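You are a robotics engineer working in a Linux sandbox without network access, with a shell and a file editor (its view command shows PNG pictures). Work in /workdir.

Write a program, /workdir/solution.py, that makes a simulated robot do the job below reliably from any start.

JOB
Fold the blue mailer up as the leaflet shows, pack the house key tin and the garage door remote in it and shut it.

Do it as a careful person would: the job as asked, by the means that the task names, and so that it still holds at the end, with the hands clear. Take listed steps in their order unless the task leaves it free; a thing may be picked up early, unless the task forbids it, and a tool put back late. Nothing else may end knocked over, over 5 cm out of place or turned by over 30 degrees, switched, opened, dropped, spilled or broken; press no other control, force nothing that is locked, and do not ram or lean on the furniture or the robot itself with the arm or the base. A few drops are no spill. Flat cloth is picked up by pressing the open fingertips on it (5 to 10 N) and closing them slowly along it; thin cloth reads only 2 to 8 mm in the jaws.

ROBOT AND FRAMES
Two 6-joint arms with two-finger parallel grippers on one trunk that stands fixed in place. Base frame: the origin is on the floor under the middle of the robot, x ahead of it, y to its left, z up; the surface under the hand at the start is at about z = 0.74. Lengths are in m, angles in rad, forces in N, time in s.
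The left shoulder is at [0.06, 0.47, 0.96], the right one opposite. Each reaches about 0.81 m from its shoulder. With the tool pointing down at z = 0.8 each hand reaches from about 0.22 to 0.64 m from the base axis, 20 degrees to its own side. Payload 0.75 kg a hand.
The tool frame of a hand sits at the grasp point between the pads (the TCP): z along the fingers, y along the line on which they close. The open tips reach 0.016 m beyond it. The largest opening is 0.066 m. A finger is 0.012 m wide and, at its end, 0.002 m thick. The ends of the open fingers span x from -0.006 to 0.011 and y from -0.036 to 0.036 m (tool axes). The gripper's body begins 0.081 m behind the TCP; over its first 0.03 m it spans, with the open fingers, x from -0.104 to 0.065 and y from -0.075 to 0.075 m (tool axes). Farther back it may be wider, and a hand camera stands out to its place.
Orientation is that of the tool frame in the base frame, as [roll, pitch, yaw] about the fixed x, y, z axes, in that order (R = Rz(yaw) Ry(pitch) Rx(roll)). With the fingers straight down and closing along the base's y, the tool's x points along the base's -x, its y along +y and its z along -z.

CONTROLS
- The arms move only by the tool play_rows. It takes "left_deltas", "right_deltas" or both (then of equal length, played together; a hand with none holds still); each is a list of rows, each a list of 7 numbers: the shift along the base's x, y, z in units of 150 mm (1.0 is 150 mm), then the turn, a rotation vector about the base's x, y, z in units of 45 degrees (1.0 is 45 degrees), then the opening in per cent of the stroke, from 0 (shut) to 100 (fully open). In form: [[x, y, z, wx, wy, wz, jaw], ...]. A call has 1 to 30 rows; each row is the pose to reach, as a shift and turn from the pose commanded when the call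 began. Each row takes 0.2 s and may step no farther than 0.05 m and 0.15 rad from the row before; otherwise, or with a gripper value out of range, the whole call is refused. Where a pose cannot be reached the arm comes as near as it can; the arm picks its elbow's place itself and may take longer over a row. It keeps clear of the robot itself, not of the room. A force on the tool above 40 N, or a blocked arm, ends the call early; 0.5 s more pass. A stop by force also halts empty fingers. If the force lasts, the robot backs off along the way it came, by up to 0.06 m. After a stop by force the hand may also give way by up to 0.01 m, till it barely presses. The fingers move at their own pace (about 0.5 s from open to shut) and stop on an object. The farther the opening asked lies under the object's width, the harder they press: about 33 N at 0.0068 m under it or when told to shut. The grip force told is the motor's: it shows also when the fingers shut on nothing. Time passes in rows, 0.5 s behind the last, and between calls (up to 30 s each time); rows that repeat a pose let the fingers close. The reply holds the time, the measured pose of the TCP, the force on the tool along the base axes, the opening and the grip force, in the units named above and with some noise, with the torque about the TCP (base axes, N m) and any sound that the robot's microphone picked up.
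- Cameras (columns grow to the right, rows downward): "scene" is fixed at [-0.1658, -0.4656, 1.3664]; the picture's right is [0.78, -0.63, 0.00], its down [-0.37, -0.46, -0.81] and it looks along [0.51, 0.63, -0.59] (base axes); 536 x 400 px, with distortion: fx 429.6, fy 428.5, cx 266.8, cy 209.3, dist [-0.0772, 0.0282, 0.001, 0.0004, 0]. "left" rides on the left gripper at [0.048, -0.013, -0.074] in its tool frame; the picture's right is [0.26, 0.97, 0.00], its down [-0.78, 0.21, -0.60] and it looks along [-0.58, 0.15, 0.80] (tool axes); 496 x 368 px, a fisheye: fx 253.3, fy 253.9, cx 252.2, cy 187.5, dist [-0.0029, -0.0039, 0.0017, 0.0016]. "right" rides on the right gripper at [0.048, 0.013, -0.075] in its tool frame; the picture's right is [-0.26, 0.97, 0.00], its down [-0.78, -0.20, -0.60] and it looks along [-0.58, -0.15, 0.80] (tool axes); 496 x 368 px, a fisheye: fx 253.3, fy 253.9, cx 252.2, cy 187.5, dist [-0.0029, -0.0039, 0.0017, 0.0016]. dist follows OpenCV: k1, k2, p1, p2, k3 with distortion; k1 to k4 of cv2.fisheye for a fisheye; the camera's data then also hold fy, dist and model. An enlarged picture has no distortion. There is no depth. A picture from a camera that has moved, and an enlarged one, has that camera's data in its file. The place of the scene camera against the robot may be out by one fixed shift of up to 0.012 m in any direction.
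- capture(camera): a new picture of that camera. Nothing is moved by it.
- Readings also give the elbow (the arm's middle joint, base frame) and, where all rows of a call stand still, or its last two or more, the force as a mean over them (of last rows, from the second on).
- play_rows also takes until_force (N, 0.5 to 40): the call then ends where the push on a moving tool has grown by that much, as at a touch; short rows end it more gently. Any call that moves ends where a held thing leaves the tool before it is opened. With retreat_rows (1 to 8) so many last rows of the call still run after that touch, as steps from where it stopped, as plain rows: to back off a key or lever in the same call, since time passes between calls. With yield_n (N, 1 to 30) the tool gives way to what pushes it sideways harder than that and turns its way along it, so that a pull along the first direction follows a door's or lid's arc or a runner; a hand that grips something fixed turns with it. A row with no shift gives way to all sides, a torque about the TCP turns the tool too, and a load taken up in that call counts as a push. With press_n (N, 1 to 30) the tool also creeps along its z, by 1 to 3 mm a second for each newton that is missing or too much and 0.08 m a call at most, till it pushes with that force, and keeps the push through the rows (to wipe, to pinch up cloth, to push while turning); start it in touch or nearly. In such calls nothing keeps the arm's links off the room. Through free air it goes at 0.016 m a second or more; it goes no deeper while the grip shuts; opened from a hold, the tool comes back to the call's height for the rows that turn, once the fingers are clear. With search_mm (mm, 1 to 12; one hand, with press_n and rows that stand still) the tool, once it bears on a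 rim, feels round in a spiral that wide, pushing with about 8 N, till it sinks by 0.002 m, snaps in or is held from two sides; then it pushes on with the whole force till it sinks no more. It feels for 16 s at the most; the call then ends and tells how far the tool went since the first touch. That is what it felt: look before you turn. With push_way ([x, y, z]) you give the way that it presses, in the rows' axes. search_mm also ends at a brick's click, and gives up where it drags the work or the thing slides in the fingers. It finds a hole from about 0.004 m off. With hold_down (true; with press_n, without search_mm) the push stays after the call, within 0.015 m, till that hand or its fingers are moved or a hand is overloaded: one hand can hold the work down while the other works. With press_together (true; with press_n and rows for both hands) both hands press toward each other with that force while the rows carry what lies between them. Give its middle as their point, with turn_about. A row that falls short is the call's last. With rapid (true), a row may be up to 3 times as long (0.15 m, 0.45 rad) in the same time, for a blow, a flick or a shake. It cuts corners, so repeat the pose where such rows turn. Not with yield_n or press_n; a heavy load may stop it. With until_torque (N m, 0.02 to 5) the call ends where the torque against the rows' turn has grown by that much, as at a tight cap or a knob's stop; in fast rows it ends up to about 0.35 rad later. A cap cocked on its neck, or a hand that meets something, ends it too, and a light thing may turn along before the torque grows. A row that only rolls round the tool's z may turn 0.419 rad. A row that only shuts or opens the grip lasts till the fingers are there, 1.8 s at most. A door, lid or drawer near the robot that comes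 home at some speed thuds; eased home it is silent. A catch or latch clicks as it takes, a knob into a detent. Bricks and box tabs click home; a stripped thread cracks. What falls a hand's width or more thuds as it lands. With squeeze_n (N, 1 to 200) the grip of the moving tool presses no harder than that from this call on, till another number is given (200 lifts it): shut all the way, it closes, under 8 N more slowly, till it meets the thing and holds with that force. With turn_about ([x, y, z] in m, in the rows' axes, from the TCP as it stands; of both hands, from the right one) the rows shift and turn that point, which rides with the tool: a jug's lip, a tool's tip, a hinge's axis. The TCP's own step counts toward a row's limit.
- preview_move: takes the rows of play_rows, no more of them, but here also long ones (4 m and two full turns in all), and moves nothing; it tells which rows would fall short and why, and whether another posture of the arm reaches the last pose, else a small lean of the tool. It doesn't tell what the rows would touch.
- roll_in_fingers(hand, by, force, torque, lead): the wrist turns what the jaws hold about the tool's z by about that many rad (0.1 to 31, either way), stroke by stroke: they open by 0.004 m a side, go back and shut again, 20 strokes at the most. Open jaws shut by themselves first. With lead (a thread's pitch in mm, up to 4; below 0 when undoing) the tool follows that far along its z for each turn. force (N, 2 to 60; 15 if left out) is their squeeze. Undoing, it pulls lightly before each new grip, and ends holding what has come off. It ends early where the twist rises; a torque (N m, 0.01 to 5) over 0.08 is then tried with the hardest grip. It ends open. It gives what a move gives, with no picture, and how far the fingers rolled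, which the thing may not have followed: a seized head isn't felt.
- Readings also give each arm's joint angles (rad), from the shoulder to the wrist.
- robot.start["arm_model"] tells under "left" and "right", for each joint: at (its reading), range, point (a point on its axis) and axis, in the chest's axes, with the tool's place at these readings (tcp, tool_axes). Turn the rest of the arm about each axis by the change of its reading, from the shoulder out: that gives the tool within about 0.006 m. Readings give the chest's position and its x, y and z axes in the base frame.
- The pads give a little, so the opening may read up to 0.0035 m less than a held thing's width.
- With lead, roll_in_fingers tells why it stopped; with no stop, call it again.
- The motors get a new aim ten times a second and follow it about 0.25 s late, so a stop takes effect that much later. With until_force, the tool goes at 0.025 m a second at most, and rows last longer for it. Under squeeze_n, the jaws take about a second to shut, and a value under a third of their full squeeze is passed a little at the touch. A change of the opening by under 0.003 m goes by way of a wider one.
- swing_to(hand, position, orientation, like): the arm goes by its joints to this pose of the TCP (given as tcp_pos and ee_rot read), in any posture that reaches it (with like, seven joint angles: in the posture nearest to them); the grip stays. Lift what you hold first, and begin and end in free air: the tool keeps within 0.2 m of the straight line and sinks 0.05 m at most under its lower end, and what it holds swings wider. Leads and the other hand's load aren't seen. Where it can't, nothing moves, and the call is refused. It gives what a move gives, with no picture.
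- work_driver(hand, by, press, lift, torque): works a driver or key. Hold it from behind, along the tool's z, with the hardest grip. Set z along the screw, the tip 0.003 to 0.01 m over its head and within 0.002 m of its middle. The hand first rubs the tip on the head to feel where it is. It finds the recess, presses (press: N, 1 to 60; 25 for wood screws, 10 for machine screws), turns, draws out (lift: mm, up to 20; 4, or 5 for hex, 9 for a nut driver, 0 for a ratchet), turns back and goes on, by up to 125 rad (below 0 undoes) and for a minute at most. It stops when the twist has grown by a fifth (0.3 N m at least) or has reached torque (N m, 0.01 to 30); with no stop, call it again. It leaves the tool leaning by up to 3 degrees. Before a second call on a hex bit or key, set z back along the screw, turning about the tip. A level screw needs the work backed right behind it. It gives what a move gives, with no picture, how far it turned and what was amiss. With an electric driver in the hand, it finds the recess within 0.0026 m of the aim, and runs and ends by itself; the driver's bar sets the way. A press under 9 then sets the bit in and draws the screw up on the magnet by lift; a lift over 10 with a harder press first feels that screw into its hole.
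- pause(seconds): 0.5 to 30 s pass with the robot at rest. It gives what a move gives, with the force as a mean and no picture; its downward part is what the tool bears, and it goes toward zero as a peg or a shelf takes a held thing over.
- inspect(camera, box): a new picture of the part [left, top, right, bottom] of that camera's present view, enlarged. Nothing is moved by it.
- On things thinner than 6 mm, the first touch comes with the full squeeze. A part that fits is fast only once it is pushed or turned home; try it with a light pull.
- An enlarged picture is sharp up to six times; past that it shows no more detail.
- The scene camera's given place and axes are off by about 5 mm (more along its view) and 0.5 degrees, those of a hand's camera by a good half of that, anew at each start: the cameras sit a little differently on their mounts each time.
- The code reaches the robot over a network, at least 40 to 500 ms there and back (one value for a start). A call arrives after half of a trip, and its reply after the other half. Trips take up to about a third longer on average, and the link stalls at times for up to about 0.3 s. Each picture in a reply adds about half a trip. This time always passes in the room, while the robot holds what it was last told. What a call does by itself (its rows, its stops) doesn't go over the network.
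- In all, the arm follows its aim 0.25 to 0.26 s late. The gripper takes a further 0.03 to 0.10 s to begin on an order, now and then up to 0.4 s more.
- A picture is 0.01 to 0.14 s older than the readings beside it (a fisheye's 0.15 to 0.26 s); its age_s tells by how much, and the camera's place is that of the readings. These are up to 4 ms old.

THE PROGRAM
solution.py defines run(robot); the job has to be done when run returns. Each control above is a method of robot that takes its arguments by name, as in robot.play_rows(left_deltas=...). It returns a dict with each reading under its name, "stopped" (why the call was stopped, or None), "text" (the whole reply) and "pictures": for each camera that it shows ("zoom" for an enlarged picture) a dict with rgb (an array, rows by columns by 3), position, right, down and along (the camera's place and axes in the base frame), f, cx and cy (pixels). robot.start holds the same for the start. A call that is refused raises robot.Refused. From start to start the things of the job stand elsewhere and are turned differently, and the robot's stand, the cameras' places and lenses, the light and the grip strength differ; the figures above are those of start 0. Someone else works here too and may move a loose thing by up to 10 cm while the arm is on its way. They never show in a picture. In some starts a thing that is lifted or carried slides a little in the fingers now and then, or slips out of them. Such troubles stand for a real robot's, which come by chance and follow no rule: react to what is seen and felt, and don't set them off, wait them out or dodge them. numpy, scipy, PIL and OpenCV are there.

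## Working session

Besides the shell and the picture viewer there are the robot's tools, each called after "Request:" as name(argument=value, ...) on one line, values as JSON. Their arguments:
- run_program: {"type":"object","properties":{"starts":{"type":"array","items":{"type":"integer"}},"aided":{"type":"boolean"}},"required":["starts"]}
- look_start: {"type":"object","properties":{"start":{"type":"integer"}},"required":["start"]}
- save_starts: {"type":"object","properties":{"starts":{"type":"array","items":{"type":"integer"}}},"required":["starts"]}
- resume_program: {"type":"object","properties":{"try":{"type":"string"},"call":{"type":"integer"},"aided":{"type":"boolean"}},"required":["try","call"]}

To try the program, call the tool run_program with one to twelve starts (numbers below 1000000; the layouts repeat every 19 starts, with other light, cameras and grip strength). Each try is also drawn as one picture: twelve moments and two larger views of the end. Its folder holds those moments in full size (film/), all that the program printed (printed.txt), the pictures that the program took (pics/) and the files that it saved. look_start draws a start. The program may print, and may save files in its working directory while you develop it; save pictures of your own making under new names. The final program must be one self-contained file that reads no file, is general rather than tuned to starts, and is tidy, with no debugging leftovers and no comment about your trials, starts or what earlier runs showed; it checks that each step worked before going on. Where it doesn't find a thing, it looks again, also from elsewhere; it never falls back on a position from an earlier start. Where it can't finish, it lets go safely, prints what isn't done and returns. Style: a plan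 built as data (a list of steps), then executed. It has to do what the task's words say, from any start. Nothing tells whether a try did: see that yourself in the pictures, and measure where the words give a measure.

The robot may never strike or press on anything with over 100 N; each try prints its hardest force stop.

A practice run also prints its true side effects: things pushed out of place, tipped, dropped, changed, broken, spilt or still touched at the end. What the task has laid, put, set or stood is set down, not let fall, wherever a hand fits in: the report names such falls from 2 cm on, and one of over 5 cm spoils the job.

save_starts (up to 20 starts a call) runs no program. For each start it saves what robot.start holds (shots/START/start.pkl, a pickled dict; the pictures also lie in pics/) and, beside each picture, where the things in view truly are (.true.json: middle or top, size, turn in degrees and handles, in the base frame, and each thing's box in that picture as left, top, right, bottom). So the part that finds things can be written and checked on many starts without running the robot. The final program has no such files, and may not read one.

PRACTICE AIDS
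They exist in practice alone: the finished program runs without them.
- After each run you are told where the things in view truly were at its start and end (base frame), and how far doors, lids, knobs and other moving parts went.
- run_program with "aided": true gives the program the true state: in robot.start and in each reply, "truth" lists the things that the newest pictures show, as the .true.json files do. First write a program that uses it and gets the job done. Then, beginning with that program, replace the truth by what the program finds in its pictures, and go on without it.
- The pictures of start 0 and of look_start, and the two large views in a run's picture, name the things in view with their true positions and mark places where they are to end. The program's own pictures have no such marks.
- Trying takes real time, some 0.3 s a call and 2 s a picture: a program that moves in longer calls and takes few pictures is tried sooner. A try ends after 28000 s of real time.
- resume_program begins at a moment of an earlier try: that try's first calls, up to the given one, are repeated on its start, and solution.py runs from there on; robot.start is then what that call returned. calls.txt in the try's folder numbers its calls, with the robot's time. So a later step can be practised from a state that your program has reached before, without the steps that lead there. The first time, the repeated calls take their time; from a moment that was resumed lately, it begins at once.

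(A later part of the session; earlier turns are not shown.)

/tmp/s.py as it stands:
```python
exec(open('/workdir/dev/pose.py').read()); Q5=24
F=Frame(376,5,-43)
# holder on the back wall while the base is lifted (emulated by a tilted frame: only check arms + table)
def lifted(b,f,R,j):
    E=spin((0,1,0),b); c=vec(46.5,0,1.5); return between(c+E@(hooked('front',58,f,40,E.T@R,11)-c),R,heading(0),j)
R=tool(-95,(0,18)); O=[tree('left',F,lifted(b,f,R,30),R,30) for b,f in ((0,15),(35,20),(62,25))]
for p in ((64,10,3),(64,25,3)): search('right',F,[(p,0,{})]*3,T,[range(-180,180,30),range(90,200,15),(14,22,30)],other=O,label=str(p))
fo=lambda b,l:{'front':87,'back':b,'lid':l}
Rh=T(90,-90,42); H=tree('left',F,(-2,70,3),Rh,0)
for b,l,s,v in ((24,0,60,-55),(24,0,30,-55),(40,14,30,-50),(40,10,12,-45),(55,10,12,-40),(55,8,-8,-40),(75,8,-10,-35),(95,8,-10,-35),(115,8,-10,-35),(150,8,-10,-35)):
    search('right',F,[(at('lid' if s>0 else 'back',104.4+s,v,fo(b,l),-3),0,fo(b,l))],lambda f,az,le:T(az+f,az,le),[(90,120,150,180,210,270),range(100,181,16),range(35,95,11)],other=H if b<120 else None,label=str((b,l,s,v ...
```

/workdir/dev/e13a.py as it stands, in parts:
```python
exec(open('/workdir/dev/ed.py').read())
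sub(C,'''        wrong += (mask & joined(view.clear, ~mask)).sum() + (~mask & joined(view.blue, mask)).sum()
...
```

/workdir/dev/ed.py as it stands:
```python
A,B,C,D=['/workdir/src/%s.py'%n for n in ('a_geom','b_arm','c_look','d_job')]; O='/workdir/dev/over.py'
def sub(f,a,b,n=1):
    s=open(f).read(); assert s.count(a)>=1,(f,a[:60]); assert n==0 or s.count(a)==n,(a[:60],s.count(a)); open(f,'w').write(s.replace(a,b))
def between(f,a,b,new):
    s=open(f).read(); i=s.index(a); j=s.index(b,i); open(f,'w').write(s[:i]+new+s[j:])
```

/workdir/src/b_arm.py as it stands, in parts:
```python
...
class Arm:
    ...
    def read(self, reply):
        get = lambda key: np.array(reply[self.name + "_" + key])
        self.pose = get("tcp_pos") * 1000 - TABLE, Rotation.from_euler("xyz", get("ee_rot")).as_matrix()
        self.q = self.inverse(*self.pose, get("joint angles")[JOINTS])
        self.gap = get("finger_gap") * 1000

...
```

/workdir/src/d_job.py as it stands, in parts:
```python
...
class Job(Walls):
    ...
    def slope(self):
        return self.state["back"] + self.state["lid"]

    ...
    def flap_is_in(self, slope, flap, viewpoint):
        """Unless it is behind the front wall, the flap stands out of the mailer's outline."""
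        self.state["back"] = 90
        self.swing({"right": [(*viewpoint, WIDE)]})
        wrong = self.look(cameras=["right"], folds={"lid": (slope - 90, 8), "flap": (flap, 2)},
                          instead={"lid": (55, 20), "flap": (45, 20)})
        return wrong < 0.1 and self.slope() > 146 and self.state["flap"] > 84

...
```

```bash
cd /workdir; python3 - <<'E'
exec(open('/workdir/dev/ed.py').read())
sub(D,'self.slope() > 146','self.slope() > 150')
E
./mk 'ENDS=(10,14,16)'
```

```text
(no output)
```

Request:
run_program(starts=[100,101,102,103,104,105,106,107,108,109,110,111], aided=true)

```text
start 100: the program ran to its end; ended at 824 s after 479 calls; force stops 0; side effects: none; picture: runs/080_start100/film.png
truly, at the start (base frame, m): blue mailer middle [0.311, 0.112, 0.741], turned -76.0 degrees; house key tin middle [0.419, 0.461, 0.748], turned 177.0 degrees; blue mailer inside top [0.315, 0.113, 0.743], turned -76.0 degrees; garage door remote middle [0.348, -0.242, 0.748], turned 40.0 degrees; blue mailer left inner wall middle [0.267, 0.283, 0.741], turned to -0.0 degrees (shut 90.0, open 0.0); blue mailer left wall top middle [0.275, 0.252, 0.741], turned to -0.0 degrees (shut 90.0, open 0.0); blue mailer right front ear middle [0.264, -0.003, 0.741], turned to -0.0 degrees (shut 90.0, open 0.0); blue mailer left outer wall middle [0.283, 0.221, 0.741], turned to -0.0 degrees (shut 90.0, open 0.0); blue mailer right outer wall middle [0.338, 0.003, 0.741], turned to -0.0 degrees (shut 90.0, open 0.0); blue mailer left back ear middle [0.358, 0.227, 0.741], turned to 0.0 degrees (shut 90.0, open 0.0); blue mailer right wall top middle [0.346, -0.029, 0.741], turned to -0.0 degrees (shut 90.0, open 0.0); blue mailer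 right inner wall middle [0.354, -0.059, 0.741], turned to -0.0 degrees (shut 90.0, open 0.0); blue mailer left lid wing middle [0.433, 0.238, 0.741], turned to 0.0 degrees (shut 90.0, open 0.0); blue mailer front wall middle [0.238, 0.093, 0.741], turned to 0.0 degrees (shut 90.0, open 0.0); blue mailer right back ear middle [0.407, 0.033, 0.741], turned to 0.0 degrees (shut 90.0, open 0.0); blue mailer left front ear middle [0.215, 0.19, 0.741], turned to -0.0 degrees (shut 90.0, open 0.0)
truly, at the end (base frame, m): blue mailer middle [0.391, 0.015, 0.741], turned -94.0 degrees; house key tin middle [0.389, 0.011, 0.751], turned 87.0 degrees; blue mailer inside top [0.395, 0.015, 0.743], turned -94.0 degrees; garage door remote middle [0.39, 0.004, 0.767], turned 88.0 degrees; blue mailer right wall top middle [0.386, -0.065, 0.799], turned to 90.8 degrees (shut 90.0, open 0.0); blue mailer right front ear middle [0.36, -0.063, 0.769], turned to 89.4 degrees (shut 90.0, open 0.0); blue mailer right outer wall middle [0.386, -0.068, 0.771], turned to 89.5 degrees (shut 90.0, open 0.0); blue mailer right inner wall middle [0.387, -0.061, 0.771], turned to 88.5 degrees (shut 90.0, open 0.0); blue mailer right lid wing middle [0.389, -0.052, 0.777], turned to 103.3 degrees (shut 90.0, open 0.0); blue mailer left wall top middle [0.397, 0.095, 0.799], turned to 90.9 degrees (shut 90.0, open 0.0); blue mailer right back ear middle [0.412, -0.066, 0.768], turned to 89.4 degrees (shut 90.0, open 0.0); blue mailer left outer wall middle [0.397, 0.099, 0.771], turned to 89.5 degrees (shut 90.0, open 0.0); blue mailer left inner wall middle [0.396, 0.091, 0.771], turned to 88.4 degrees (shut 90.0, open 0.0); blue mailer left front ear middle [0.37, 0.097, 0.769], turned to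 89.4 degrees (shut 90.0, open 0.0); blue mailer left lid wing middle [0.397, 0.082, 0.777], turned to 103.3 degrees (shut 90.0, open 0.0); blue mailer lid middle [0.392, 0.015, 0.797], turned to 91.7 degrees (shut 90.0, open 0.0)
truly, parts that move: blue mailer left inner wall turns from 90 (shut) to 0 (open) degrees: -0 at the start, -0 to 110.7 on the way, 88.4 at the end; blue mailer left wall top turns from 90 (shut) to 0 (open) degrees: -0 at the start, -0 to 94.4 on the way, 90.9 at the end; blue mailer right front ear turns from 90 (shut) to 0 (open) degrees: -0 at the start, -37.4 to 152.8 on the way, 89.4 at the end; blue mailer left outer wall turns from 90 (shut) to 0 (open) degrees: -0 at the start, -0.1 to 90.6 on the way, 89.5 at the end; blue mailer right outer wall turns from 90 (shut) to 0 (open) degrees: -0 at the start, -0 to 90.6 on the way, 89.5 at the end; blue mailer left back ear turns from 90 (shut) to 0 (open) degrees: 0 at the start, -48.8 to 172 on the way, 89.4 at the end; blue mailer right wall top turns from 90 (shut) to 0 (open) degrees: -0 at the start, -0.5 to 93.2 on the way, 90.8 at the end; blue mailer right inner wall turns from 90 (shut) to 0 (open) degrees: -0 at the start, -0 to 112.4 on the way, 88.5 at the end
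t 824.1

start 101: the program ran to its end; ended at 1014 s after 487 calls; force stops 0; side effects: none; picture: runs/080_start101/film.png
truly, at the start (base frame, m): blue mailer middle [0.411, 0.11, 0.741], turned -69.0 degrees; house key tin middle [0.483, 0.463, 0.748], turned 179.0 degrees; blue mailer inside top [0.415, 0.111, 0.743], turned -69.0 degrees; garage door remote middle [0.527, -0.255, 0.748], turned 33.0 degrees; blue mailer right front ear middle [0.378, -0.01, 0.741], turned to -0.0 degrees (shut 90.0, open 0.0); blue mailer left outer wall middle [0.371, 0.215, 0.741], turned to -0.0 degrees (shut 90.0, open 0.0); blue mailer left wall top middle [0.36, 0.245, 0.741], turned to -0.0 degrees (shut 90.0, open 0.0); blue mailer right wall top middle [0.463, -0.025, 0.741], turned to -0.0 degrees (shut 90.0, open 0.0); blue mailer left inner wall middle [0.348, 0.275, 0.741], turned to -0.0 degrees (shut 90.0, open 0.0); blue mailer right inner wall middle [0.474, -0.055, 0.741], turned to -0.0 degrees (shut 90.0, open 0.0); blue mailer left back ear middle [0.445, 0.23, 0.741], turned to 0.0 degrees (shut 90.0, open 0.0); blue mailer right outer wall middle [0.452, 0.005, 0.741], turned to -0.0 degrees (shut 90.0, open 0.0); blue mailer left front ear middle [0.307, 0.177, 0.741], turned to -0.0 degrees (shut 90.0, open 0.0); blue mailer front wall middle [0.341, 0.083, 0.741], turned to 0.0 degrees (shut 90.0, open 0.0); blue mailer back wall middle [0.482, 0.137, 0.741], turned to -0.0 degrees (shut 90.0, open 0.0); blue mailer left lid wing middle [0.517, 0.25, 0.741], turned to 0.0 degrees (shut 90.0, open 0.0)
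truly, at the end (base frame, m): blue mailer middle [0.392, 0.017, 0.741], turned -92.0 degrees; house key tin middle [0.386, 0.016, 0.751], turned 90.0 degrees; blue mailer inside top [0.396, 0.016, 0.743], turned -92.0 degrees; garage door remote middle [0.381, 0.009, 0.767], turned 87.0 degrees; blue mailer right wall top middle [0.389, -0.063, 0.8], turned to 89.7 degrees (shut 90.0, open 0.0); blue mailer right front ear middle [0.362, -0.062, 0.769], turned to 89.4 degrees (shut 90.0, open 0.0); blue mailer right outer wall middle [0.388, -0.067, 0.771], turned to 89.5 degrees (shut 90.0, open 0.0); blue mailer right inner wall middle [0.389, -0.06, 0.771], turned to 89.6 degrees (shut 90.0, open 0.0); blue mailer right lid wing middle [0.391, -0.051, 0.777], turned to 103.2 degrees (shut 90.0, open 0.0); blue mailer left wall top middle [0.395, 0.097, 0.8], turned to 89.7 degrees (shut 90.0, open 0.0); blue mailer right back ear middle [0.414, -0.064, 0.768], turned to 89.4 degrees (shut 90.0, open 0.0); blue mailer left outer wall middle [0.395, 0.1, 0.771], turned to 89.5 degrees (shut 90.0, open 0.0); blue mailer left inner wall middle [0.395, 0.093, 0.771], turned to 89.6 degrees (shut 90.0, open 0.0); blue mailer left lid wing middle [0.396, 0.084, 0.777], turned to 103.3 degrees (shut 90.0, open 0.0); blue mailer left front ear middle [0.368, 0.098, 0.769], turned to 89.4 degrees (shut 90.0, open 0.0); blue mailer lid middle [0.392, 0.017, 0.797], turned to 91.6 degrees (shut 90.0, open 0.0)
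truly, parts that move: blue mailer right front ear turns from 90 (shut) to 0 (open) degrees: -0 at the start, -42.8 to 152.2 on the way, 89.4 at the end; blue mailer left outer wall turns from 90 (shut) to 0 (open) degrees: -0 at the start, -2.3 to 90.6 on the way, 89.5 at the end; blue mailer left wall top turns from 90 (shut) to 0 (open) degrees: -0 at the start, -0 to 91.2 on the way, 89.7 at the end; blue mailer right wall top turns from 90 (shut) to 0 (open) degrees: -0 at the start, -0.2 to 90.5 on the way, 89.7 at the end; blue mailer left inner wall turns from 90 (shut) to 0 (open) degrees: -0 at the start, -0 to 110.2 on the way, 89.6 at the end; blue mailer right inner wall turns from 90 (shut) to 0 (open) degrees: -0 at the start, -0 to 110.2 on the way, 89.6 at the end; blue mailer left back ear turns from 90 (shut) to 0 (open) degrees: 0 at the start, -35.5 to 172 on the way, 89.4 at the end; blue mailer right outer wall turns from 90 (shut) to 0 (open) degrees: -0 at the start, -0.1 to 90.6 on the way, 89.5 at the end
t 1013.8

start 102: the program ran to its end; ended at 924 s after 524 calls; force stops 0; side effects: none; picture: runs/080_start102/film.png
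truly, at the start (base frame, m): blue mailer middle [0.357, 0.106, 0.742], turned -113.0 degrees; house key tin middle [0.491, 0.293, 0.75], turned -102.0 degrees; blue mailer inside top [0.361, 0.104, 0.743], turned -113.0 degrees; garage door remote middle [0.457, -0.238, 0.748], turned 4.0 degrees; blue mailer left front ear middle [0.329, 0.227, 0.742], turned to -0.0 degrees (shut 90.0, open 0.0); blue mailer left outer wall middle [0.402, 0.209, 0.742], turned to 0.0 degrees (shut 90.0, open 0.0); blue mailer left wall top middle [0.414, 0.239, 0.742], turned to -0.0 degrees (shut 90.0, open 0.0); blue mailer left inner wall middle [0.427, 0.268, 0.742], turned to -0.0 degrees (shut 90.0, open 0.0); blue mailer front wall middle [0.288, 0.135, 0.742], turned to -0.0 degrees (shut 90.0, open 0.0); blue mailer left back ear middle [0.465, 0.168, 0.741], turned to 0.0 degrees (shut 90.0, open 0.0); blue mailer right inner wall middle [0.288, -0.056, 0.742], turned to -0.0 degrees (shut 90.0, open 0.0); blue mailer right wall top middle [0.3, -0.027, 0.742], turned to -0.0 degrees (shut 90.0, open 0.0); blue mailer right back ear middle [0.386, -0.015, 0.741], turned to 0.0 degrees (shut 90.0, open 0.0); blue mailer right outer wall middle [0.313, 0.002, 0.742], turned to -0.0 degrees (shut 90.0, open 0.0); blue mailer back wall middle [0.427, 0.076, 0.741], turned to 0.0 degrees (shut 90.0, open 0.0); blue mailer right lid wing middle [0.458, -0.038, 0.741], turned to 0.0 degrees (shut 90.0, open 0.0)
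truly, at the end (base frame, m): blue mailer middle [0.393, 0.014, 0.741], turned -95.0 degrees; house key tin middle [0.389, 0.015, 0.751], turned -96.0 degrees; blue mailer inside top [0.397, 0.014, 0.743], turned -95.0 degrees; garage door remote middle [0.384, 0.006, 0.767], turned 84.0 degrees; blue mailer right wall top middle [0.386, -0.065, 0.799], turned to 91.9 degrees (shut 90.0, open 0.0); blue mailer right front ear middle [0.359, -0.063, 0.769], turned to 89.4 degrees (shut 90.0, open 0.0); blue mailer right outer wall middle [0.386, -0.069, 0.771], turned to 89.5 degrees (shut 90.0, open 0.0); blue mailer left wall top middle [0.4, 0.094, 0.799], turned to 91.9 degrees (shut 90.0, open 0.0); blue mailer right inner wall middle [0.386, -0.062, 0.771], turned to 87.4 degrees (shut 90.0, open 0.0); blue mailer right lid wing middle [0.389, -0.053, 0.777], turned to 103.2 degrees (shut 90.0, open 0.0); blue mailer right back ear middle [0.412, -0.068, 0.768], turned to 89.4 degrees (shut 90.0, open 0.0); blue mailer left outer wall middle [0.4, 0.098, 0.771], turned to 89.5 degrees (shut 90.0, open 0.0); blue mailer left inner wall middle [0.4, 0.091, 0.771], turned to 87.4 degrees (shut 90.0, open 0.0); blue mailer left lid wing middle [0.401, 0.081, 0.777], turned to 103.2 degrees (shut 90.0, open 0.0); blue mailer left front ear middle [0.373, 0.097, 0.769], turned to 89.4 degrees (shut 90.0, open 0.0); blue mailer lid middle [0.393, 0.014, 0.797], turned to 91.6 degrees (shut 90.0, open 0.0)
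truly, parts that move: blue mailer left front ear turns from 90 (shut) to 0 (open) degrees: -0 at the start, -46.6 to 151.6 on the way, 89.4 at the end; blue mailer left outer wall turns from 90 (shut) to 0 (open) degrees: 0 at the start, 0 to 90.6 on the way, 89.5 at the end; blue mailer left wall top turns from 90 (shut) to 0 (open) degrees: -0 at the start, -0 to 94.6 on the way, 91.9 at the end; blue mailer left inner wall turns from 90 (shut) to 0 (open) degrees: -0 at the start, -0 to 111.5 on the way, 87.4 at the end; blue mailer front wall turns from 90 (shut) to 0 (open) degrees: -0 at the start, -1.1 to 151.9 on the way, 89.1 at the end; blue mailer left back ear turns from 90 (shut) to 0 (open) degrees: 0 at the start, -42.7 to 172 on the way, 89.4 at the end; blue mailer right inner wall turns from 90 (shut) to 0 (open) degrees: -0 at the start, -0 to 111.2 on the way, 87.4 at the end; blue mailer right wall top turns from 90 (shut) to 0 (open) degrees: -0 at the start, -0 to 93.7 on the way, 91.9 at the end
Could not clear the tin out of the way: the house key tin is not between the fingers
t 924.2

start 103: the program ran to its end; ended at 914 s after 505 calls; force stops 0; side effects: none; picture: runs/080_start103/film.png
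truly, at the start (base frame, m): blue mailer middle [0.422, 0.102, 0.741], turned -66.0 degrees; house key tin middle [0.505, 0.338, 0.748], turned 42.0 degrees; blue mailer inside top [0.426, 0.104, 0.743], turned -66.0 degrees; garage door remote middle [0.447, -0.245, 0.748], turned 59.0 degrees; blue mailer left wall top middle [0.364, 0.235, 0.741], turned to -0.0 degrees (shut 90.0, open 0.0); blue mailer left outer wall middle [0.377, 0.205, 0.741], turned to -0.0 degrees (shut 90.0, open 0.0); blue mailer left inner wall middle [0.351, 0.263, 0.741], turned to -0.0 degrees (shut 90.0, open 0.0); blue mailer left front ear middle [0.314, 0.164, 0.741], turned to -0.0 degrees (shut 90.0, open 0.0); blue mailer left back ear middle [0.449, 0.224, 0.741], turned to 0.0 degrees (shut 90.0, open 0.0); blue mailer right front ear middle [0.395, -0.019, 0.741], turned to -0.0 degrees (shut 90.0, open 0.0); blue mailer front wall middle [0.354, 0.072, 0.741], turned to 0.0 degrees (shut 90.0, open 0.0); blue mailer right outer wall middle [0.468, -0.001, 0.741], turned to -0.0 degrees (shut 90.0, open 0.0); blue mailer right wall top middle [0.481, -0.03, 0.741], turned to -0.0 degrees (shut 90.0, open 0.0); blue mailer back wall middle [0.492, 0.133, 0.741], turned to -0.0 degrees (shut 90.0, open 0.0); blue mailer left lid wing middle [0.521, 0.248, 0.741], turned to 0.0 degrees (shut 90.0, open 0.0); blue mailer right inner wall middle [0.494, -0.059, 0.741], turned to -0.0 degrees (shut 90.0, open 0.0)
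truly, at the end (base frame, m): blue mailer middle [0.384, 0.007, 0.741], turned -94.0 degrees; house key tin middle [0.38, 0.004, 0.751], turned -94.0 degrees; blue mailer inside top [0.388, 0.006, 0.743], turned -94.0 degrees; garage door remote middle [0.379, -0.006, 0.767], turned 84.0 degrees; blue mailer right wall top middle [0.378, -0.073, 0.8], turned to 89.7 degrees (shut 90.0, open 0.0); blue mailer right front ear middle [0.352, -0.071, 0.769], turned to 89.4 degrees (shut 90.0, open 0.0); blue mailer right outer wall middle [0.378, -0.077, 0.771], turned to 89.5 degrees (shut 90.0, open 0.0); blue mailer right inner wall middle [0.379, -0.07, 0.771], turned to 89.6 degrees (shut 90.0, open 0.0); blue mailer right lid wing middle [0.381, -0.061, 0.777], turned to 103.2 degrees (shut 90.0, open 0.0); blue mailer left wall top middle [0.39, 0.087, 0.8], turned to 90.4 degrees (shut 90.0, open 0.0); blue mailer right back ear middle [0.404, -0.075, 0.769], turned to 89.4 degrees (shut 90.0, open 0.0); blue mailer left outer wall middle [0.39, 0.09, 0.771], turned to 89.5 degrees (shut 90.0, open 0.0); blue mailer left inner wall middle [0.39, 0.083, 0.771], turned to 88.8 degrees (shut 90.0, open 0.0); blue mailer left lid wing middle [0.391, 0.074, 0.777], turned to 103.3 degrees (shut 90.0, open 0.0); blue mailer left front ear middle [0.363, 0.088, 0.769], turned to 89.4 degrees (shut 90.0, open 0.0); blue mailer lid middle [0.385, 0.007, 0.797], turned to 91.9 degrees (shut 90.0, open 0.0)
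truly, parts that move: blue mailer left wall top turns from 90 (shut) to 0 (open) degrees: -0 at the start, -0 to 91.4 on the way, 90.4 at the end; blue mailer left outer wall turns from 90 (shut) to 0 (open) degrees: -0 at the start, -2.3 to 90.6 on the way, 89.5 at the end; blue mailer left inner wall turns from 90 (shut) to 0 (open) degrees: -0 at the start, -0 to 109.4 on the way, 88.8 at the end; blue mailer left front ear turns from 90 (shut) to 0 (open) degrees: -0 at the start, -85.4 to 153.1 on the way, 89.4 at the end; blue mailer left back ear turns from 90 (shut) to 0 (open) degrees: 0 at the start, -30.7 to 172 on the way, 89.4 at the end; blue mailer right front ear turns from 90 (shut) to 0 (open) degrees: -0 at the start, -69.6 to 148.6 on the way, 89.4 at the end; blue mailer front wall turns from 90 (shut) to 0 (open) degrees: 0 at the start, -0.2 to 158.6 on the way, 89.2 at the end; blue mailer right outer wall turns from 90 (shut) to 0 (open) degrees: -0 at the start, -0 to 90.6 on the way, 89.5 at the end
t 913.6

start 104: the program ran to its end; ended at 1005 s after 478 calls; force stops 0; side effects: none; picture: runs/080_start104/film.png
truly, at the start (base frame, m): blue mailer middle [0.345, 0.101, 0.741], turned -62.0 degrees; house key tin middle [0.365, 0.396, 0.748], turned -152.0 degrees; blue mailer inside top [0.348, 0.103, 0.743], turned -62.0 degrees; garage door remote middle [0.459, -0.233, 0.748], turned -95.0 degrees; blue mailer left lid wing middle [0.432, 0.253, 0.741], turned to 0.0 degrees (shut 90.0, open 0.0); blue mailer left back ear middle [0.363, 0.224, 0.741], turned to 0.0 degrees (shut 90.0, open 0.0); blue mailer left inner wall middle [0.261, 0.256, 0.741], turned to -0.0 degrees (shut 90.0, open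 0.0); blue mailer left wall top middle [0.276, 0.228, 0.741], turned to -0.0 degrees (shut 90.0, open 0.0); blue mailer left outer wall middle [0.292, 0.2, 0.741], turned to -0.0 degrees (shut 90.0, open 0.0); blue mailer right front ear middle [0.327, -0.022, 0.741], turned to -0.0 degrees (shut 90.0, open 0.0); blue mailer lid middle [0.477, 0.172, 0.741], turned to -0.0 degrees (shut 90.0, open 0.0); blue mailer front wall middle [0.279, 0.065, 0.741], turned to 0.0 degrees (shut 90.0, open 0.0); blue mailer tuck flap middle [0.538, 0.205, 0.741], turned to -0.0 degrees (shut 90.0, open 0.0); blue mailer right outer wall middle [0.398, 0.002, 0.741], turned to -0.0 degrees (shut 90.0, open 0.0); blue mailer back wall middle [0.412, 0.137, 0.741], turned to -0.0 degrees (shut 90.0, open 0.0); blue mailer right wall top middle [0.414, -0.027, 0.741], turned to -0.0 degrees (shut 90.0, open 0.0)
truly, at the end (base frame, m): blue mailer middle [0.394, 0.012, 0.741], turned -92.0 degrees; house key tin middle [0.389, 0.009, 0.751], turned 87.0 degrees; blue mailer inside top [0.398, 0.012, 0.743], turned -92.0 degrees; garage door remote middle [0.388, 0.003, 0.767], turned -91.0 degrees; blue mailer right wall top middle [0.391, -0.068, 0.8], turned to 88.8 degrees (shut 90.0, open 0.0); blue mailer right front ear middle [0.365, -0.067, 0.769], turned to 89.4 degrees (shut 90.0, open 0.0); blue mailer right outer wall middle [0.391, -0.071, 0.771], turned to 89.5 degrees (shut 90.0, open 0.0); blue mailer right inner wall middle [0.392, -0.064, 0.771], turned to 90.5 degrees (shut 90.0, open 0.0); blue mailer right lid wing middle [0.395, -0.055, 0.777], turned to 103.2 degrees (shut 90.0, open 0.0); blue mailer left wall top middle [0.397, 0.093, 0.8], turned to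 88.9 degrees (shut 90.0, open 0.0); blue mailer right back ear middle [0.418, -0.069, 0.769], turned to 89.4 degrees (shut 90.0, open 0.0); blue mailer left outer wall middle [0.397, 0.096, 0.771], turned to 89.5 degrees (shut 90.0, open 0.0); blue mailer left inner wall middle [0.397, 0.089, 0.771], turned to 90.4 degrees (shut 90.0, open 0.0); blue mailer left lid wing middle [0.4, 0.08, 0.777], turned to 103.3 degrees (shut 90.0, open 0.0); blue mailer left front ear middle [0.371, 0.093, 0.769], turned to 89.4 degrees (shut 90.0, open 0.0); blue mailer lid middle [0.396, 0.012, 0.797], turned to 93.1 degrees (shut 90.0, open 0.0)
truly, parts that move: blue mailer left lid wing turns from 90 (shut) to 0 (open) degrees: 0 at the start, -1.3 to 172 on the way, 103.3 at the end; blue mailer left back ear turns from 90 (shut) to 0 (open) degrees: 0 at the start, -32.8 to 172 on the way, 89.4 at the end; blue mailer left inner wall turns from 90 (shut) to 0 (open) degrees: -0 at the start, -0 to 110.9 on the way, 90.4 at the end; blue mailer left wall top turns from 90 (shut) to 0 (open) degrees: -0 at the start, -0 to 90.8 on the way, 88.9 at the end; blue mailer left outer wall turns from 90 (shut) to 0 (open) degrees: -0 at the start, -0.1 to 90.6 on the way, 89.5 at the end; blue mailer right front ear turns from 90 (shut) to 0 (open) degrees: -0 at the start, -31.3 to 150 on the way, 89.4 at the end; blue mailer lid turns from 90 (shut) to 0 (open) degrees: -0 at the start, -104.4 to 97 on the way, 93.1 at the end; blue mailer front wall turns from 90 (shut) to 0 (open) degrees: 0 at the start, -1.3 to 148 on the way, 90.7 at the end
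t 1005.2

start 105: the program ran to its end; ended at 860 s after 496 calls; force stops 0; side effects: none; picture: runs/080_start105/film.png
truly, at the start (base frame, m): blue mailer middle [0.409, 0.117, 0.742], turned -93.0 degrees; house key tin middle [0.368, 0.359, 0.75], turned -38.0 degrees; blue mailer inside top [0.413, 0.117, 0.743], turned -93.0 degrees; garage door remote middle [0.396, -0.259, 0.748], turned 34.0 degrees; blue mailer right inner wall middle [0.401, -0.059, 0.742], turned to -0.0 degrees (shut 90.0, open 0.0); blue mailer right wall top middle [0.403, -0.028, 0.742], turned to -0.0 degrees (shut 90.0, open 0.0); blue mailer right front ear middle [0.331, 0.02, 0.742], turned to -0.0 degrees (shut 90.0, open 0.0); blue mailer right outer wall middle [0.404, 0.004, 0.742], turned to -0.0 degrees (shut 90.0, open 0.0); blue mailer right back ear middle [0.479, 0.013, 0.742], turned to -0.0 degrees (shut 90.0, open 0.0); blue mailer left front ear middle [0.34, 0.22, 0.742], turned to -0.0 degrees (shut 90.0, open 0.0); blue mailer front wall middle [0.334, 0.12, 0.742], turned to 0.0 degrees (shut 90.0, open 0.0); blue mailer left outer wall middle [0.414, 0.229, 0.742], turned to 0.0 degrees (shut 90.0, open 0.0); blue mailer left wall top middle [0.416, 0.261, 0.742], turned to -0.0 degrees (shut 90.0, open 0.0); blue mailer left inner wall middle [0.417, 0.293, 0.741], turned to -0.0 degrees (shut 90.0, open 0.0); blue mailer right lid wing middle [0.554, 0.017, 0.742], turned to -0.0 degrees (shut 90.0, open 0.0); blue mailer back wall middle [0.485, 0.113, 0.742], turned to -0.0 degrees (shut 90.0, open 0.0)
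truly, at the end (base frame, m): blue mailer middle [0.39, 0.022, 0.741], turned -98.0 degrees; house key tin middle [0.388, 0.021, 0.751], turned -98.0 degrees; blue mailer inside top [0.394, 0.022, 0.743], turned -98.0 degrees; garage door remote middle [0.387, 0.014, 0.767], turned 82.0 degrees; blue mailer right wall top middle [0.379, -0.057, 0.8], turned to 86.9 degrees (shut 90.0, open 0.0); blue mailer right front ear middle [0.353, -0.053, 0.769], turned to 89.4 degrees (shut 90.0, open 0.0); blue mailer right outer wall middle [0.379, -0.06, 0.771], turned to 89.5 degrees (shut 90.0, open 0.0); blue mailer left wall top middle [0.401, 0.102, 0.799], turned to 91.0 degrees (shut 90.0, open 0.0); blue mailer right inner wall middle [0.38, -0.053, 0.772], turned to 92.3 degrees (shut 90.0, open 0.0); blue mailer right lid wing middle [0.383, -0.044, 0.777], turned to 103.2 degrees (shut 90.0, open 0.0); blue mailer right back ear middle [0.405, -0.061, 0.768], turned to 89.4 degrees (shut 90.0, open 0.0); blue mailer left outer wall middle [0.402, 0.105, 0.771], turned to 89.5 degrees (shut 90.0, open 0.0); blue mailer left inner wall middle [0.401, 0.098, 0.771], turned to 88.3 degrees (shut 90.0, open 0.0); blue mailer left front ear middle [0.375, 0.105, 0.769], turned to 89.4 degrees (shut 90.0, open 0.0); blue mailer left lid wing middle [0.401, 0.089, 0.777], turned to 103.3 degrees (shut 90.0, open 0.0); blue mailer lid middle [0.391, 0.022, 0.797], turned to 91.6 degrees (shut 90.0, open 0.0)
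truly, parts that move: blue mailer right inner wall turns from 90 (shut) to 0 (open) degrees: -0 at the start, -0 to 111.4 on the way, 92.3 at the end; blue mailer right wall top turns from 90 (shut) to 0 (open) degrees: -0 at the start, -0.4 to 87.8 on the way, 86.9 at the end; blue mailer right front ear turns from 90 (shut) to 0 (open) degrees: -0 at the start, -95.4 to 149.8 on the way, 89.4 at the end; blue mailer right outer wall turns from 90 (shut) to 0 (open) degrees: -0 at the start, -1.7 to 90.6 on the way, 89.5 at the end; blue mailer right back ear turns from 90 (shut) to 0 (open) degrees: -0 at the start, -43.6 to 172 on the way, 89.4 at the end; blue mailer left front ear turns from 90 (shut) to 0 (open) degrees: -0 at the start, -71.6 to 148 on the way, 89.4 at the end; blue mailer front wall turns from 90 (shut) to 0 (open) degrees: 0 at the start, -1.9 to 159.2 on the way, 89.1 at the end; blue mailer left outer wall turns from 90 (shut) to 0 (open) degrees: 0 at the start, 0 to 90.6 on the way, 89.5 at the end
t 860.4

start 106: the program ran to its end; ended at 907 s after 523 calls; force stops 1, the hardest at 40 N; side effects: none; picture: runs/080_start106/film.png
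truly, at the start (base frame, m): blue mailer middle [0.37, 0.053, 0.741], turned -97.0 degrees; house key tin middle [0.443, 0.358, 0.748], turned 157.0 degrees; blue mailer inside top [0.373, 0.052, 0.743], turned -97.0 degrees; garage door remote middle [0.381, -0.262, 0.748], turned -5.0 degrees; blue mailer right inner wall middle [0.349, -0.122, 0.741], turned to -0.0 degrees (shut 90.0, open 0.0); blue mailer right wall top middle [0.353, -0.091, 0.741], turned to -0.0 degrees (shut 90.0, open 0.0); blue mailer right outer wall middle [0.356, -0.059, 0.741], turned to -0.0 degrees (shut 90.0, open 0.0); blue mailer left wall top middle [0.387, 0.197, 0.741], turned to -0.0 degrees (shut 90.0, open 0.0); blue mailer left inner wall middle [0.39, 0.228, 0.741], turned to -0.0 degrees (shut 90.0, open 0.0); blue mailer left outer wall middle [0.383, 0.164, 0.741], turned to -0.0 degrees (shut 90.0, open 0.0); blue mailer right front ear middle [0.284, -0.038, 0.741], turned to -0.0 degrees (shut 90.0, open 0.0); blue mailer left front ear middle [0.308, 0.161, 0.741], turned to -0.0 degrees (shut 90.0, open 0.0); blue mailer right back ear middle [0.431, -0.055, 0.741], turned to 0.0 degrees (shut 90.0, open 0.0); blue mailer left back ear middle [0.455, 0.143, 0.741], turned to 0.0 degrees (shut 90.0, open 0.0); blue mailer front wall middle [0.295, 0.062, 0.741], turned to 0.0 degrees (shut 90.0, open 0.0); blue mailer right lid wing middle [0.507, -0.057, 0.741], turned to 0.0 degrees (shut 90.0, open 0.0)
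truly, at the end (base frame, m): blue mailer middle [0.401, 0.009, 0.741], turned -95.0 degrees; house key tin middle [0.395, 0.001, 0.751], turned 85.0 degrees; blue mailer inside top [0.405, 0.009, 0.743], turned -95.0 degrees; garage door remote middle [0.393, -0.003, 0.767], turned 84.0 degrees; blue mailer right wall top middle [0.393, -0.07, 0.8], turned to 83.4 degrees (shut 90.0, open 0.0); blue mailer right front ear middle [0.366, -0.068, 0.769], turned to 89.4 degrees (shut 90.0, open 0.0); blue mailer right outer wall middle [0.393, -0.074, 0.771], turned to 89.5 degrees (shut 90.0, open 0.0); blue mailer left wall top middle [0.408, 0.089, 0.8], turned to 87.6 degrees (shut 90.0, open 0.0); blue mailer right inner wall middle [0.393, -0.067, 0.772], turned to 95.8 degrees (shut 90.0, open 0.0); blue mailer right lid wing middle [0.396, -0.058, 0.777], turned to 103.2 degrees (shut 90.0, open 0.0); blue mailer right back ear middle [0.419, -0.073, 0.768], turned to 89.4 degrees (shut 90.0, open 0.0); blue mailer left outer wall middle [0.409, 0.093, 0.771], turned to 89.5 degrees (shut 90.0, open 0.0); blue mailer left inner wall middle [0.408, 0.085, 0.772], turned to 91.7 degrees (shut 90.0, open 0.0); blue mailer left lid wing middle [0.409, 0.076, 0.777], turned to 103.3 degrees (shut 90.0, open 0.0); blue mailer left front ear middle [0.382, 0.092, 0.769], turned to 89.4 degrees (shut 90.0, open 0.0); blue mailer lid middle [0.401, 0.009, 0.797], turned to 91.6 degrees (shut 90.0, open 0.0)
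truly, parts that move: blue mailer right inner wall turns from 90 (shut) to 0 (open) degrees: -0 at the start, -0 to 110.8 on the way, 95.8 at the end; blue mailer right wall top turns from 90 (shut) to 0 (open) degrees: -0 at the start, -0 to 85.3 on the way, 83.4 at the end; blue mailer right outer wall turns from 90 (shut) to 0 (open) degrees: -0 at the start, -1.4 to 90.6 on the way, 89.5 at the end; blue mailer left wall top turns from 90 (shut) to 0 (open) degrees: -0 at the start, -0 to 87.7 on the way, 87.6 at the end; blue mailer left inner wall turns from 90 (shut) to 0 (open) degrees: -0 at the start, -0 to 111.8 on the way, 91.7 at the end; blue mailer left outer wall turns from 90 (shut) to 0 (open) degrees: -0 at the start, -0 to 90.6 on the way, 89.5 at the end; blue mailer right front ear turns from 90 (shut) to 0 (open) degrees: -0 at the start, -90.8 to 152.3 on the way, 89.4 at the end; blue mailer left front ear turns from 90 (shut) to 0 (open) degrees: -0 at the start, -10.2 to 146 on the way, 89.4 at the end
Could not fold the front wall up: stopped in row 5 (left hand): the force on the tool passed its limit at 40 N (the readings are from after the stop); the commanded pose is now the measured one
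Could not fold the right back ear in: the right back ear has not stayed in
t 906.5

start 107: the program ran to its end; ended at 953 s after 463 calls; force stops 0; side effects: none; picture: runs/080_start107/film.png
truly, at the start (base frame, m): blue mailer middle [0.37, 0.03, 0.741], turned -69.0 degrees; house key tin middle [0.396, 0.36, 0.748], turned -164.0 degrees; blue mailer inside top [0.374, 0.031, 0.743], turned -69.0 degrees; garage door remote middle [0.354, -0.279, 0.748], turned 49.0 degrees; blue mailer left back ear middle [0.403, 0.15, 0.741], turned to 0.0 degrees (shut 90.0, open 0.0); blue mailer right front ear middle [0.337, -0.09, 0.741], turned to -0.0 degrees (shut 90.0, open 0.0); blue mailer left wall top middle [0.318, 0.165, 0.741], turned to -0.0 degrees (shut 90.0, open 0.0); blue mailer left outer wall middle [0.329, 0.135, 0.741], turned to -0.0 degrees (shut 90.0, open 0.0); blue mailer left inner wall middle [0.306, 0.194, 0.741], turned to -0.0 degrees (shut 90.0, open 0.0); blue mailer right outer wall middle [0.411, -0.075, 0.741], turned to -0.0 degrees (shut 90.0, open 0.0); blue mailer right wall top middle [0.422, -0.105, 0.741], turned to -0.0 degrees (shut 90.0, open 0.0); blue mailer left lid wing middle [0.476, 0.17, 0.741], turned to 0.0 degrees (shut 90.0, open 0.0); blue mailer right inner wall middle [0.434, -0.134, 0.741], turned to -0.0 degrees (shut 90.0, open 0.0); blue mailer front wall middle [0.3, 0.003, 0.741], turned to 0.0 degrees (shut 90.0, open 0.0); blue mailer back wall middle [0.441, 0.057, 0.741], turned to -0.0 degrees (shut 90.0, open 0.0); blue mailer left front ear middle [0.265, 0.097, 0.741], turned to -0.0 degrees (shut 90.0, open 0.0)
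truly, at the end (base frame, m): blue mailer middle [0.386, 0.02, 0.741], turned -94.0 degrees; house key tin middle [0.382, 0.014, 0.751], turned 86.0 degrees; blue mailer inside top [0.39, 0.02, 0.743], turned -94.0 degrees; garage door remote middle [0.382, 0.007, 0.767], turned 86.0 degrees; blue mailer right wall top middle [0.38, -0.06, 0.799], turned to 91.6 degrees (shut 90.0, open 0.0); blue mailer right outer wall middle [0.38, -0.063, 0.771], turned to 89.5 degrees (shut 90.0, open 0.0); blue mailer right front ear middle [0.353, -0.058, 0.769], turned to 89.4 degrees (shut 90.0, open 0.0); blue mailer right inner wall middle [0.38, -0.056, 0.771], turned to 87.6 degrees (shut 90.0, open 0.0); blue mailer right lid wing middle [0.383, -0.047, 0.777], turned to 103.2 degrees (shut 90.0, open 0.0); blue mailer left wall top middle [0.392, 0.1, 0.799], turned to 91.7 degrees (shut 90.0, open 0.0); blue mailer left outer wall middle [0.393, 0.103, 0.771], turned to 89.5 degrees (shut 90.0, open 0.0); blue mailer left inner wall middle [0.392, 0.096, 0.771], turned to 87.6 degrees (shut 90.0, open 0.0); blue mailer left lid wing middle [0.393, 0.087, 0.777], turned to 103.2 degrees (shut 90.0, open 0.0); blue mailer left front ear middle [0.366, 0.102, 0.769], turned to 89.4 degrees (shut 90.0, open 0.0); blue mailer lid middle [0.387, 0.02, 0.797], turned to 91.6 degrees (shut 90.0, open 0.0); blue mailer front wall middle [0.34, 0.023, 0.77], turned to 89.1 degrees (shut 90.0, open 0.0)
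truly, parts that move: blue mailer left back ear turns from 90 (shut) to 0 (open) degrees: 0 at the start, -68.7 to 172 on the way, 89.4 at the end; blue mailer right front ear turns from 90 (shut) to 0 (open) degrees: -0 at the start, -84.3 to 150.6 on the way, 89.4 at the end; blue mailer left wall top turns from 90 (shut) to 0 (open) degrees: -0 at the start, -0 to 98.8 on the way, 91.7 at the end; blue mailer left outer wall turns from 90 (shut) to 0 (open) degrees: -0 at the start, -0 to 90.6 on the way, 89.5 at the end; blue mailer left inner wall turns from 90 (shut) to 0 (open) degrees: -0 at the start, -0 to 110.8 on the way, 87.6 at the end; blue mailer right outer wall turns from 90 (shut) to 0 (open) degrees: -0 at the start, -2.5 to 90.5 on the way, 89.5 at the end; blue mailer right wall top turns from 90 (shut) to 0 (open) degrees: -0 at the start, -0 to 98.9 on the way, 91.6 at the end; blue mailer left lid wing turns from 90 (shut) to 0 (open) degrees: 0 at the start, 0 to 172 on the way, 103.2 at the end
t 952.9

start 108: the program ran to its end; ended at 816 s after 494 calls; force stops 0; side effects: none; picture: runs/080_start108/film.png
truly, at the start (base frame, m): blue mailer middle [0.433, 0.089, 0.742], turned -54.0 degrees; house key tin middle [0.436, 0.322, 0.748], turned 135.0 degrees; blue mailer inside top [0.437, 0.091, 0.743], turned -54.0 degrees; garage door remote middle [0.429, -0.267, 0.748], turned -106.0 degrees; blue mailer right front ear middle [0.433, -0.036, 0.742], turned to -0.0 degrees (shut 90.0, open 0.0); blue mailer front wall middle [0.373, 0.044, 0.742], turned to -0.0 degrees (shut 90.0, open 0.0); blue mailer left inner wall middle [0.329, 0.231, 0.742], turned to -0.0 degrees (shut 90.0, open 0.0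); blue mailer left wall top middle [0.347, 0.205, 0.742], turned to -0.0 degrees (shut 90.0, open 0.0); blue mailer right outer wall middle [0.5, -0.002, 0.742], turned to -0.0 degrees (shut 90.0, open 0.0); blue mailer left outer wall middle [0.367, 0.179, 0.742], turned to -0.0 degrees (shut 90.0, open 0.0); blue mailer right wall top middle [0.519, -0.028, 0.742], turned to -0.0 degrees (shut 90.0, open 0.0); blue mailer left back ear middle [0.434, 0.213, 0.742], turned to 0.0 degrees (shut 90.0, open 0.0); blue mailer right inner wall middle [0.538, -0.053, 0.742], turned to -0.0 degrees (shut 90.0, open 0.0); blue mailer left front ear middle [0.315, 0.125, 0.742], turned to -0.0 degrees (shut 90.0, open 0.0); blue mailer left lid wing middle [0.498, 0.252, 0.742], turned to -0.0 degrees (shut 90.0, open 0.0); blue mailer back wall middle [0.494, 0.134, 0.742], turned to -0.0 degrees (shut 90.0, open 0.0)
truly, at the end (base frame, m): blue mailer middle [0.4, 0.006, 0.741], turned -95.0 degrees; house key tin middle [0.396, 0.004, 0.751], turned 87.0 degrees; blue mailer inside top [0.404, 0.006, 0.743], turned -95.0 degrees; garage door remote middle [0.392, 0.0, 0.767], turned -93.0 degrees; blue mailer right wall top middle [0.393, -0.074, 0.8], turned to 89.4 degrees (shut 90.0, open 0.0); blue mailer right front ear middle [0.367, -0.072, 0.769], turned to 89.4 degrees (shut 90.0, open 0.0); blue mailer right outer wall middle [0.393, -0.077, 0.771], turned to 89.5 degrees (shut 90.0, open 0.0); blue mailer right inner wall middle [0.393, -0.07, 0.771], turned to 89.8 degrees (shut 90.0, open 0.0); blue mailer right lid wing middle [0.397, -0.061, 0.777], turned to 103.2 degrees (shut 90.0, open 0.0); blue mailer left wall top middle [0.406, 0.086, 0.8],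 turned to 89.5 degrees (shut 90.0, open 0.0); blue mailer right back ear middle [0.419, -0.076, 0.769], turned to 89.4 degrees (shut 90.0, open 0.0); blue mailer left outer wall middle [0.407, 0.089, 0.771], turned to 89.5 degrees (shut 90.0, open 0.0); blue mailer left inner wall middle [0.406, 0.082, 0.771], turned to 89.8 degrees (shut 90.0, open 0.0); blue mailer left front ear middle [0.38, 0.088, 0.769], turned to 89.4 degrees (shut 90.0, open 0.0); blue mailer left lid wing middle [0.408, 0.073, 0.777], turned to 103.3 degrees (shut 90.0, open 0.0); blue mailer lid middle [0.401, 0.006, 0.797], turned to 93.1 degrees (shut 90.0, open 0.0)
truly, parts that move: blue mailer right front ear turns from 90 (shut) to 0 (open) degrees: -0 at the start, -53.8 to 149.9 on the way, 89.4 at the end; blue mailer front wall turns from 90 (shut) to 0 (open) degrees: -0 at the start, -1.4 to 153.8 on the way, 90.7 at the end; blue mailer left inner wall turns from 90 (shut) to 0 (open) degrees: -0 at the start, -0 to 110.9 on the way, 89.8 at the end; blue mailer left wall top turns from 90 (shut) to 0 (open) degrees: -0 at the start, -0 to 91.3 on the way, 89.5 at the end; blue mailer right outer wall turns from 90 (shut) to 0 (open) degrees: -0 at the start, -0 to 90.6 on the way, 89.5 at the end; blue mailer left outer wall turns from 90 (shut) to 0 (open) degrees: -0 at the start, -2.4 to 90.6 on the way, 89.5 at the end; blue mailer right wall top turns from 90 (shut) to 0 (open) degrees: -0 at the start, -0.3 to 90.3 on the way, 89.4 at the end; blue mailer left back ear turns from 90 (shut) to 0 (open) degrees: 0 at the start, -37.3 to 172 on the way, 89.4 at the end
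t 815.8

start 109: the program ran to its end; ended at 987 s after 486 calls; force stops 0; side effects: none; picture: runs/080_start109/film.png
truly, at the start (base frame, m): blue mailer middle [0.412, 0.165, 0.742], turned -74.0 degrees; house key tin middle [0.389, 0.427, 0.748], turned 95.0 degrees; blue mailer inside top [0.416, 0.167, 0.743], turned -74.0 degrees; garage door remote middle [0.373, -0.275, 0.748], turned -129.0 degrees; blue mailer left wall top middle [0.372, 0.305, 0.742], turned to -0.0 degrees (shut 90.0, open 0.0); blue mailer left inner wall middle [0.364, 0.335, 0.742], turned to -0.0 degrees (shut 90.0, open 0.0); blue mailer left outer wall middle [0.381, 0.274, 0.742], turned to -0.0 degrees (shut 90.0, open 0.0); blue mailer left front ear middle [0.313, 0.242, 0.742], turned to -0.0 degrees (shut 90.0, open 0.0); blue mailer left back ear middle [0.456, 0.282, 0.742], turned to 0.0 degrees (shut 90.0, open 0.0); blue mailer right front ear middle [0.368, 0.049, 0.742], turned to -0.0 degrees (shut 90.0, open 0.0); blue mailer right inner wall middle [0.46, -0.004, 0.742], turned to -0.0 degrees (shut 90.0, open 0.0); blue mailer right wall top middle [0.451, 0.026, 0.742], turned to -0.0 degrees (shut 90.0, open 0.0); blue mailer right outer wall middle [0.442, 0.057, 0.742], turned to -0.0 degrees (shut 90.0, open 0.0); blue mailer left lid wing middle [0.53, 0.295, 0.742], turned to -0.0 degrees (shut 90.0, open 0.0); blue mailer front wall middle [0.339, 0.145, 0.742], turned to -0.0 degrees (shut 90.0, open 0.0); blue mailer back wall middle [0.485, 0.186, 0.742], turned to -0.0 degrees (shut 90.0, open 0.0)
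truly, at the end (base frame, m): blue mailer middle [0.393, 0.009, 0.741], turned -94.0 degrees; house key tin middle [0.391, 0.003, 0.751], turned 87.0 degrees; blue mailer inside top [0.397, 0.009, 0.743], turned -94.0 degrees; garage door remote middle [0.388, 0.0, 0.767], turned -94.0 degrees; blue mailer right wall top middle [0.387, -0.071, 0.8], turned to 88.9 degrees (shut 90.0, open 0.0); blue mailer right front ear middle [0.36, -0.069, 0.769], turned to 89.4 degrees (shut 90.0, open 0.0); blue mailer right outer wall middle [0.386, -0.074, 0.771], turned to 89.5 degrees (shut 90.0, open 0.0); blue mailer right inner wall middle [0.387, -0.067, 0.771], turned to 90.4 degrees (shut 90.0, open 0.0); blue mailer right lid wing middle [0.39, -0.058, 0.777], turned to 103.2 degrees (shut 90.0, open 0.0); blue mailer right back ear middle [0.413, -0.073, 0.769], turned to 89.4 degrees (shut 90.0, open 0.0); blue mailer left wall top middle [0.399, 0.089, 0.8], turned to 90.0 degrees (shut 90.0, open 0.0); blue mailer left outer wall middle [0.4, 0.092, 0.771], turned to 89.5 degrees (shut 90.0, open 0.0); blue mailer left inner wall middle [0.399, 0.085, 0.771], turned to 89.3 degrees (shut 90.0, open 0.0); blue mailer left front ear middle [0.373, 0.091, 0.769], turned to 89.4 degrees (shut 90.0, open 0.0); blue mailer left lid wing middle [0.401, 0.076, 0.777], turned to 103.3 degrees (shut 90.0, open 0.0); blue mailer lid middle [0.394, 0.009, 0.797], turned to 92.2 degrees (shut 90.0, open 0.0)
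truly, parts that move: blue mailer left wall top turns from 90 (shut) to 0 (open) degrees: -0 at the start, -0 to 91.4 on the way, 90 at the end; blue mailer left inner wall turns from 90 (shut) to 0 (open) degrees: -0 at the start, -0 to 112.5 on the way, 89.3 at the end; blue mailer left outer wall turns from 90 (shut) to 0 (open) degrees: -0 at the start, -0 to 90.6 on the way, 89.5 at the end; blue mailer left front ear turns from 90 (shut) to 0 (open) degrees: -0 at the start, -53.4 to 153.9 on the way, 89.4 at the end; blue mailer left back ear turns from 90 (shut) to 0 (open) degrees: 0 at the start, -32.4 to 172 on the way, 89.4 at the end; blue mailer right front ear turns from 90 (shut) to 0 (open) degrees: -0 at the start, -90.3 to 149.1 on the way, 89.4 at the end; blue mailer right inner wall turns from 90 (shut) to 0 (open) degrees: -0 at the start, -0 to 110.1 on the way, 90.4 at the end; blue mailer right wall top turns from 90 (shut) to 0 (open) degrees: -0 at the start, -0.1 to 89.8 on the way, 88.9 at the end
t 987.0

start 110: the program ran to its end; ended at 944 s after 479 calls; force stops 0; side effects: none; picture: runs/080_start110/film.png
truly, at the start (base frame, m): blue mailer middle [0.392, 0.038, 0.741], turned -72.0 degrees; house key tin middle [0.394, 0.427, 0.748], turned -29.0 degrees; blue mailer inside top [0.396, 0.039, 0.743], turned -72.0 degrees; garage door remote middle [0.449, -0.241, 0.748], turned -80.0 degrees; blue mailer left inner wall middle [0.336, 0.205, 0.741], turned to -0.0 degrees (shut 90.0, open 0.0); blue mailer left back ear middle [0.431, 0.156, 0.741], turned to 0.0 degrees (shut 90.0, open 0.0); blue mailer left wall top middle [0.346, 0.176, 0.741], turned to -0.0 degrees (shut 90.0, open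 0.0); blue mailer left outer wall middle [0.356, 0.145, 0.741], turned to -0.0 degrees (shut 90.0, open 0.0); blue mailer right front ear middle [0.354, -0.08, 0.741], turned to -0.0 degrees (shut 90.0, open 0.0); blue mailer left lid wing middle [0.504, 0.173, 0.741], turned to 0.0 degrees (shut 90.0, open 0.0); blue mailer right outer wall middle [0.428, -0.069, 0.741], turned to -0.0 degrees (shut 90.0, open 0.0); blue mailer right wall top middle [0.438, -0.099, 0.741], turned to -0.0 degrees (shut 90.0, open 0.0); blue mailer front wall middle [0.321, 0.014, 0.741], turned to 0.0 degrees (shut 90.0, open 0.0); blue mailer right inner wall middle [0.448, -0.129, 0.741], turned to -0.0 degrees (shut 90.0, open 0.0); blue mailer left front ear middle [0.29, 0.11, 0.741], turned to -0.0 degrees (shut 90.0, open 0.0); blue mailer back wall middle [0.464, 0.062, 0.741], turned to -0.0 degrees (shut 90.0, open 0.0)
truly, at the end (base frame, m): blue mailer middle [0.39, 0.012, 0.741], turned -99.0 degrees; house key tin middle [0.391, 0.009, 0.751], turned -97.0 degrees; blue mailer inside top [0.394, 0.012, 0.743], turned -99.0 degrees; garage door remote middle [0.386, 0.001, 0.767], turned -97.0 degrees; blue mailer right wall top middle [0.377, -0.067, 0.799], turned to 91.7 degrees (shut 90.0, open 0.0); blue mailer right front ear middle [0.351, -0.063, 0.769], turned to 89.4 degrees (shut 90.0, open 0.0); blue mailer right outer wall middle [0.377, -0.07, 0.771], turned to 89.5 degrees (shut 90.0, open 0.0); blue mailer right inner wall middle [0.378, -0.063, 0.771], turned to 87.6 degrees (shut 90.0, open 0.0); blue mailer right lid wing middle [0.381, -0.055, 0.777], turned to 103.2 degrees (shut 90.0, open 0.0); blue mailer left wall top middle [0.402, 0.091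, 0.799], turned to 92.6 degrees (shut 90.0, open 0.0); blue mailer right back ear middle [0.403, -0.071, 0.769], turned to 89.4 degrees (shut 90.0, open 0.0); blue mailer left outer wall middle [0.402, 0.095, 0.771], turned to 89.5 degrees (shut 90.0, open 0.0); blue mailer left inner wall middle [0.401, 0.088, 0.771], turned to 86.7 degrees (shut 90.0, open 0.0); blue mailer left lid wing middle [0.402, 0.078, 0.777], turned to 103.2 degrees (shut 90.0, open 0.0); blue mailer lid middle [0.39, 0.012, 0.797], turned to 91.8 degrees (shut 90.0, open 0.0); blue mailer front wall middle [0.343, 0.019, 0.77], turned to 89.2 degrees (shut 90.0, open 0.0)
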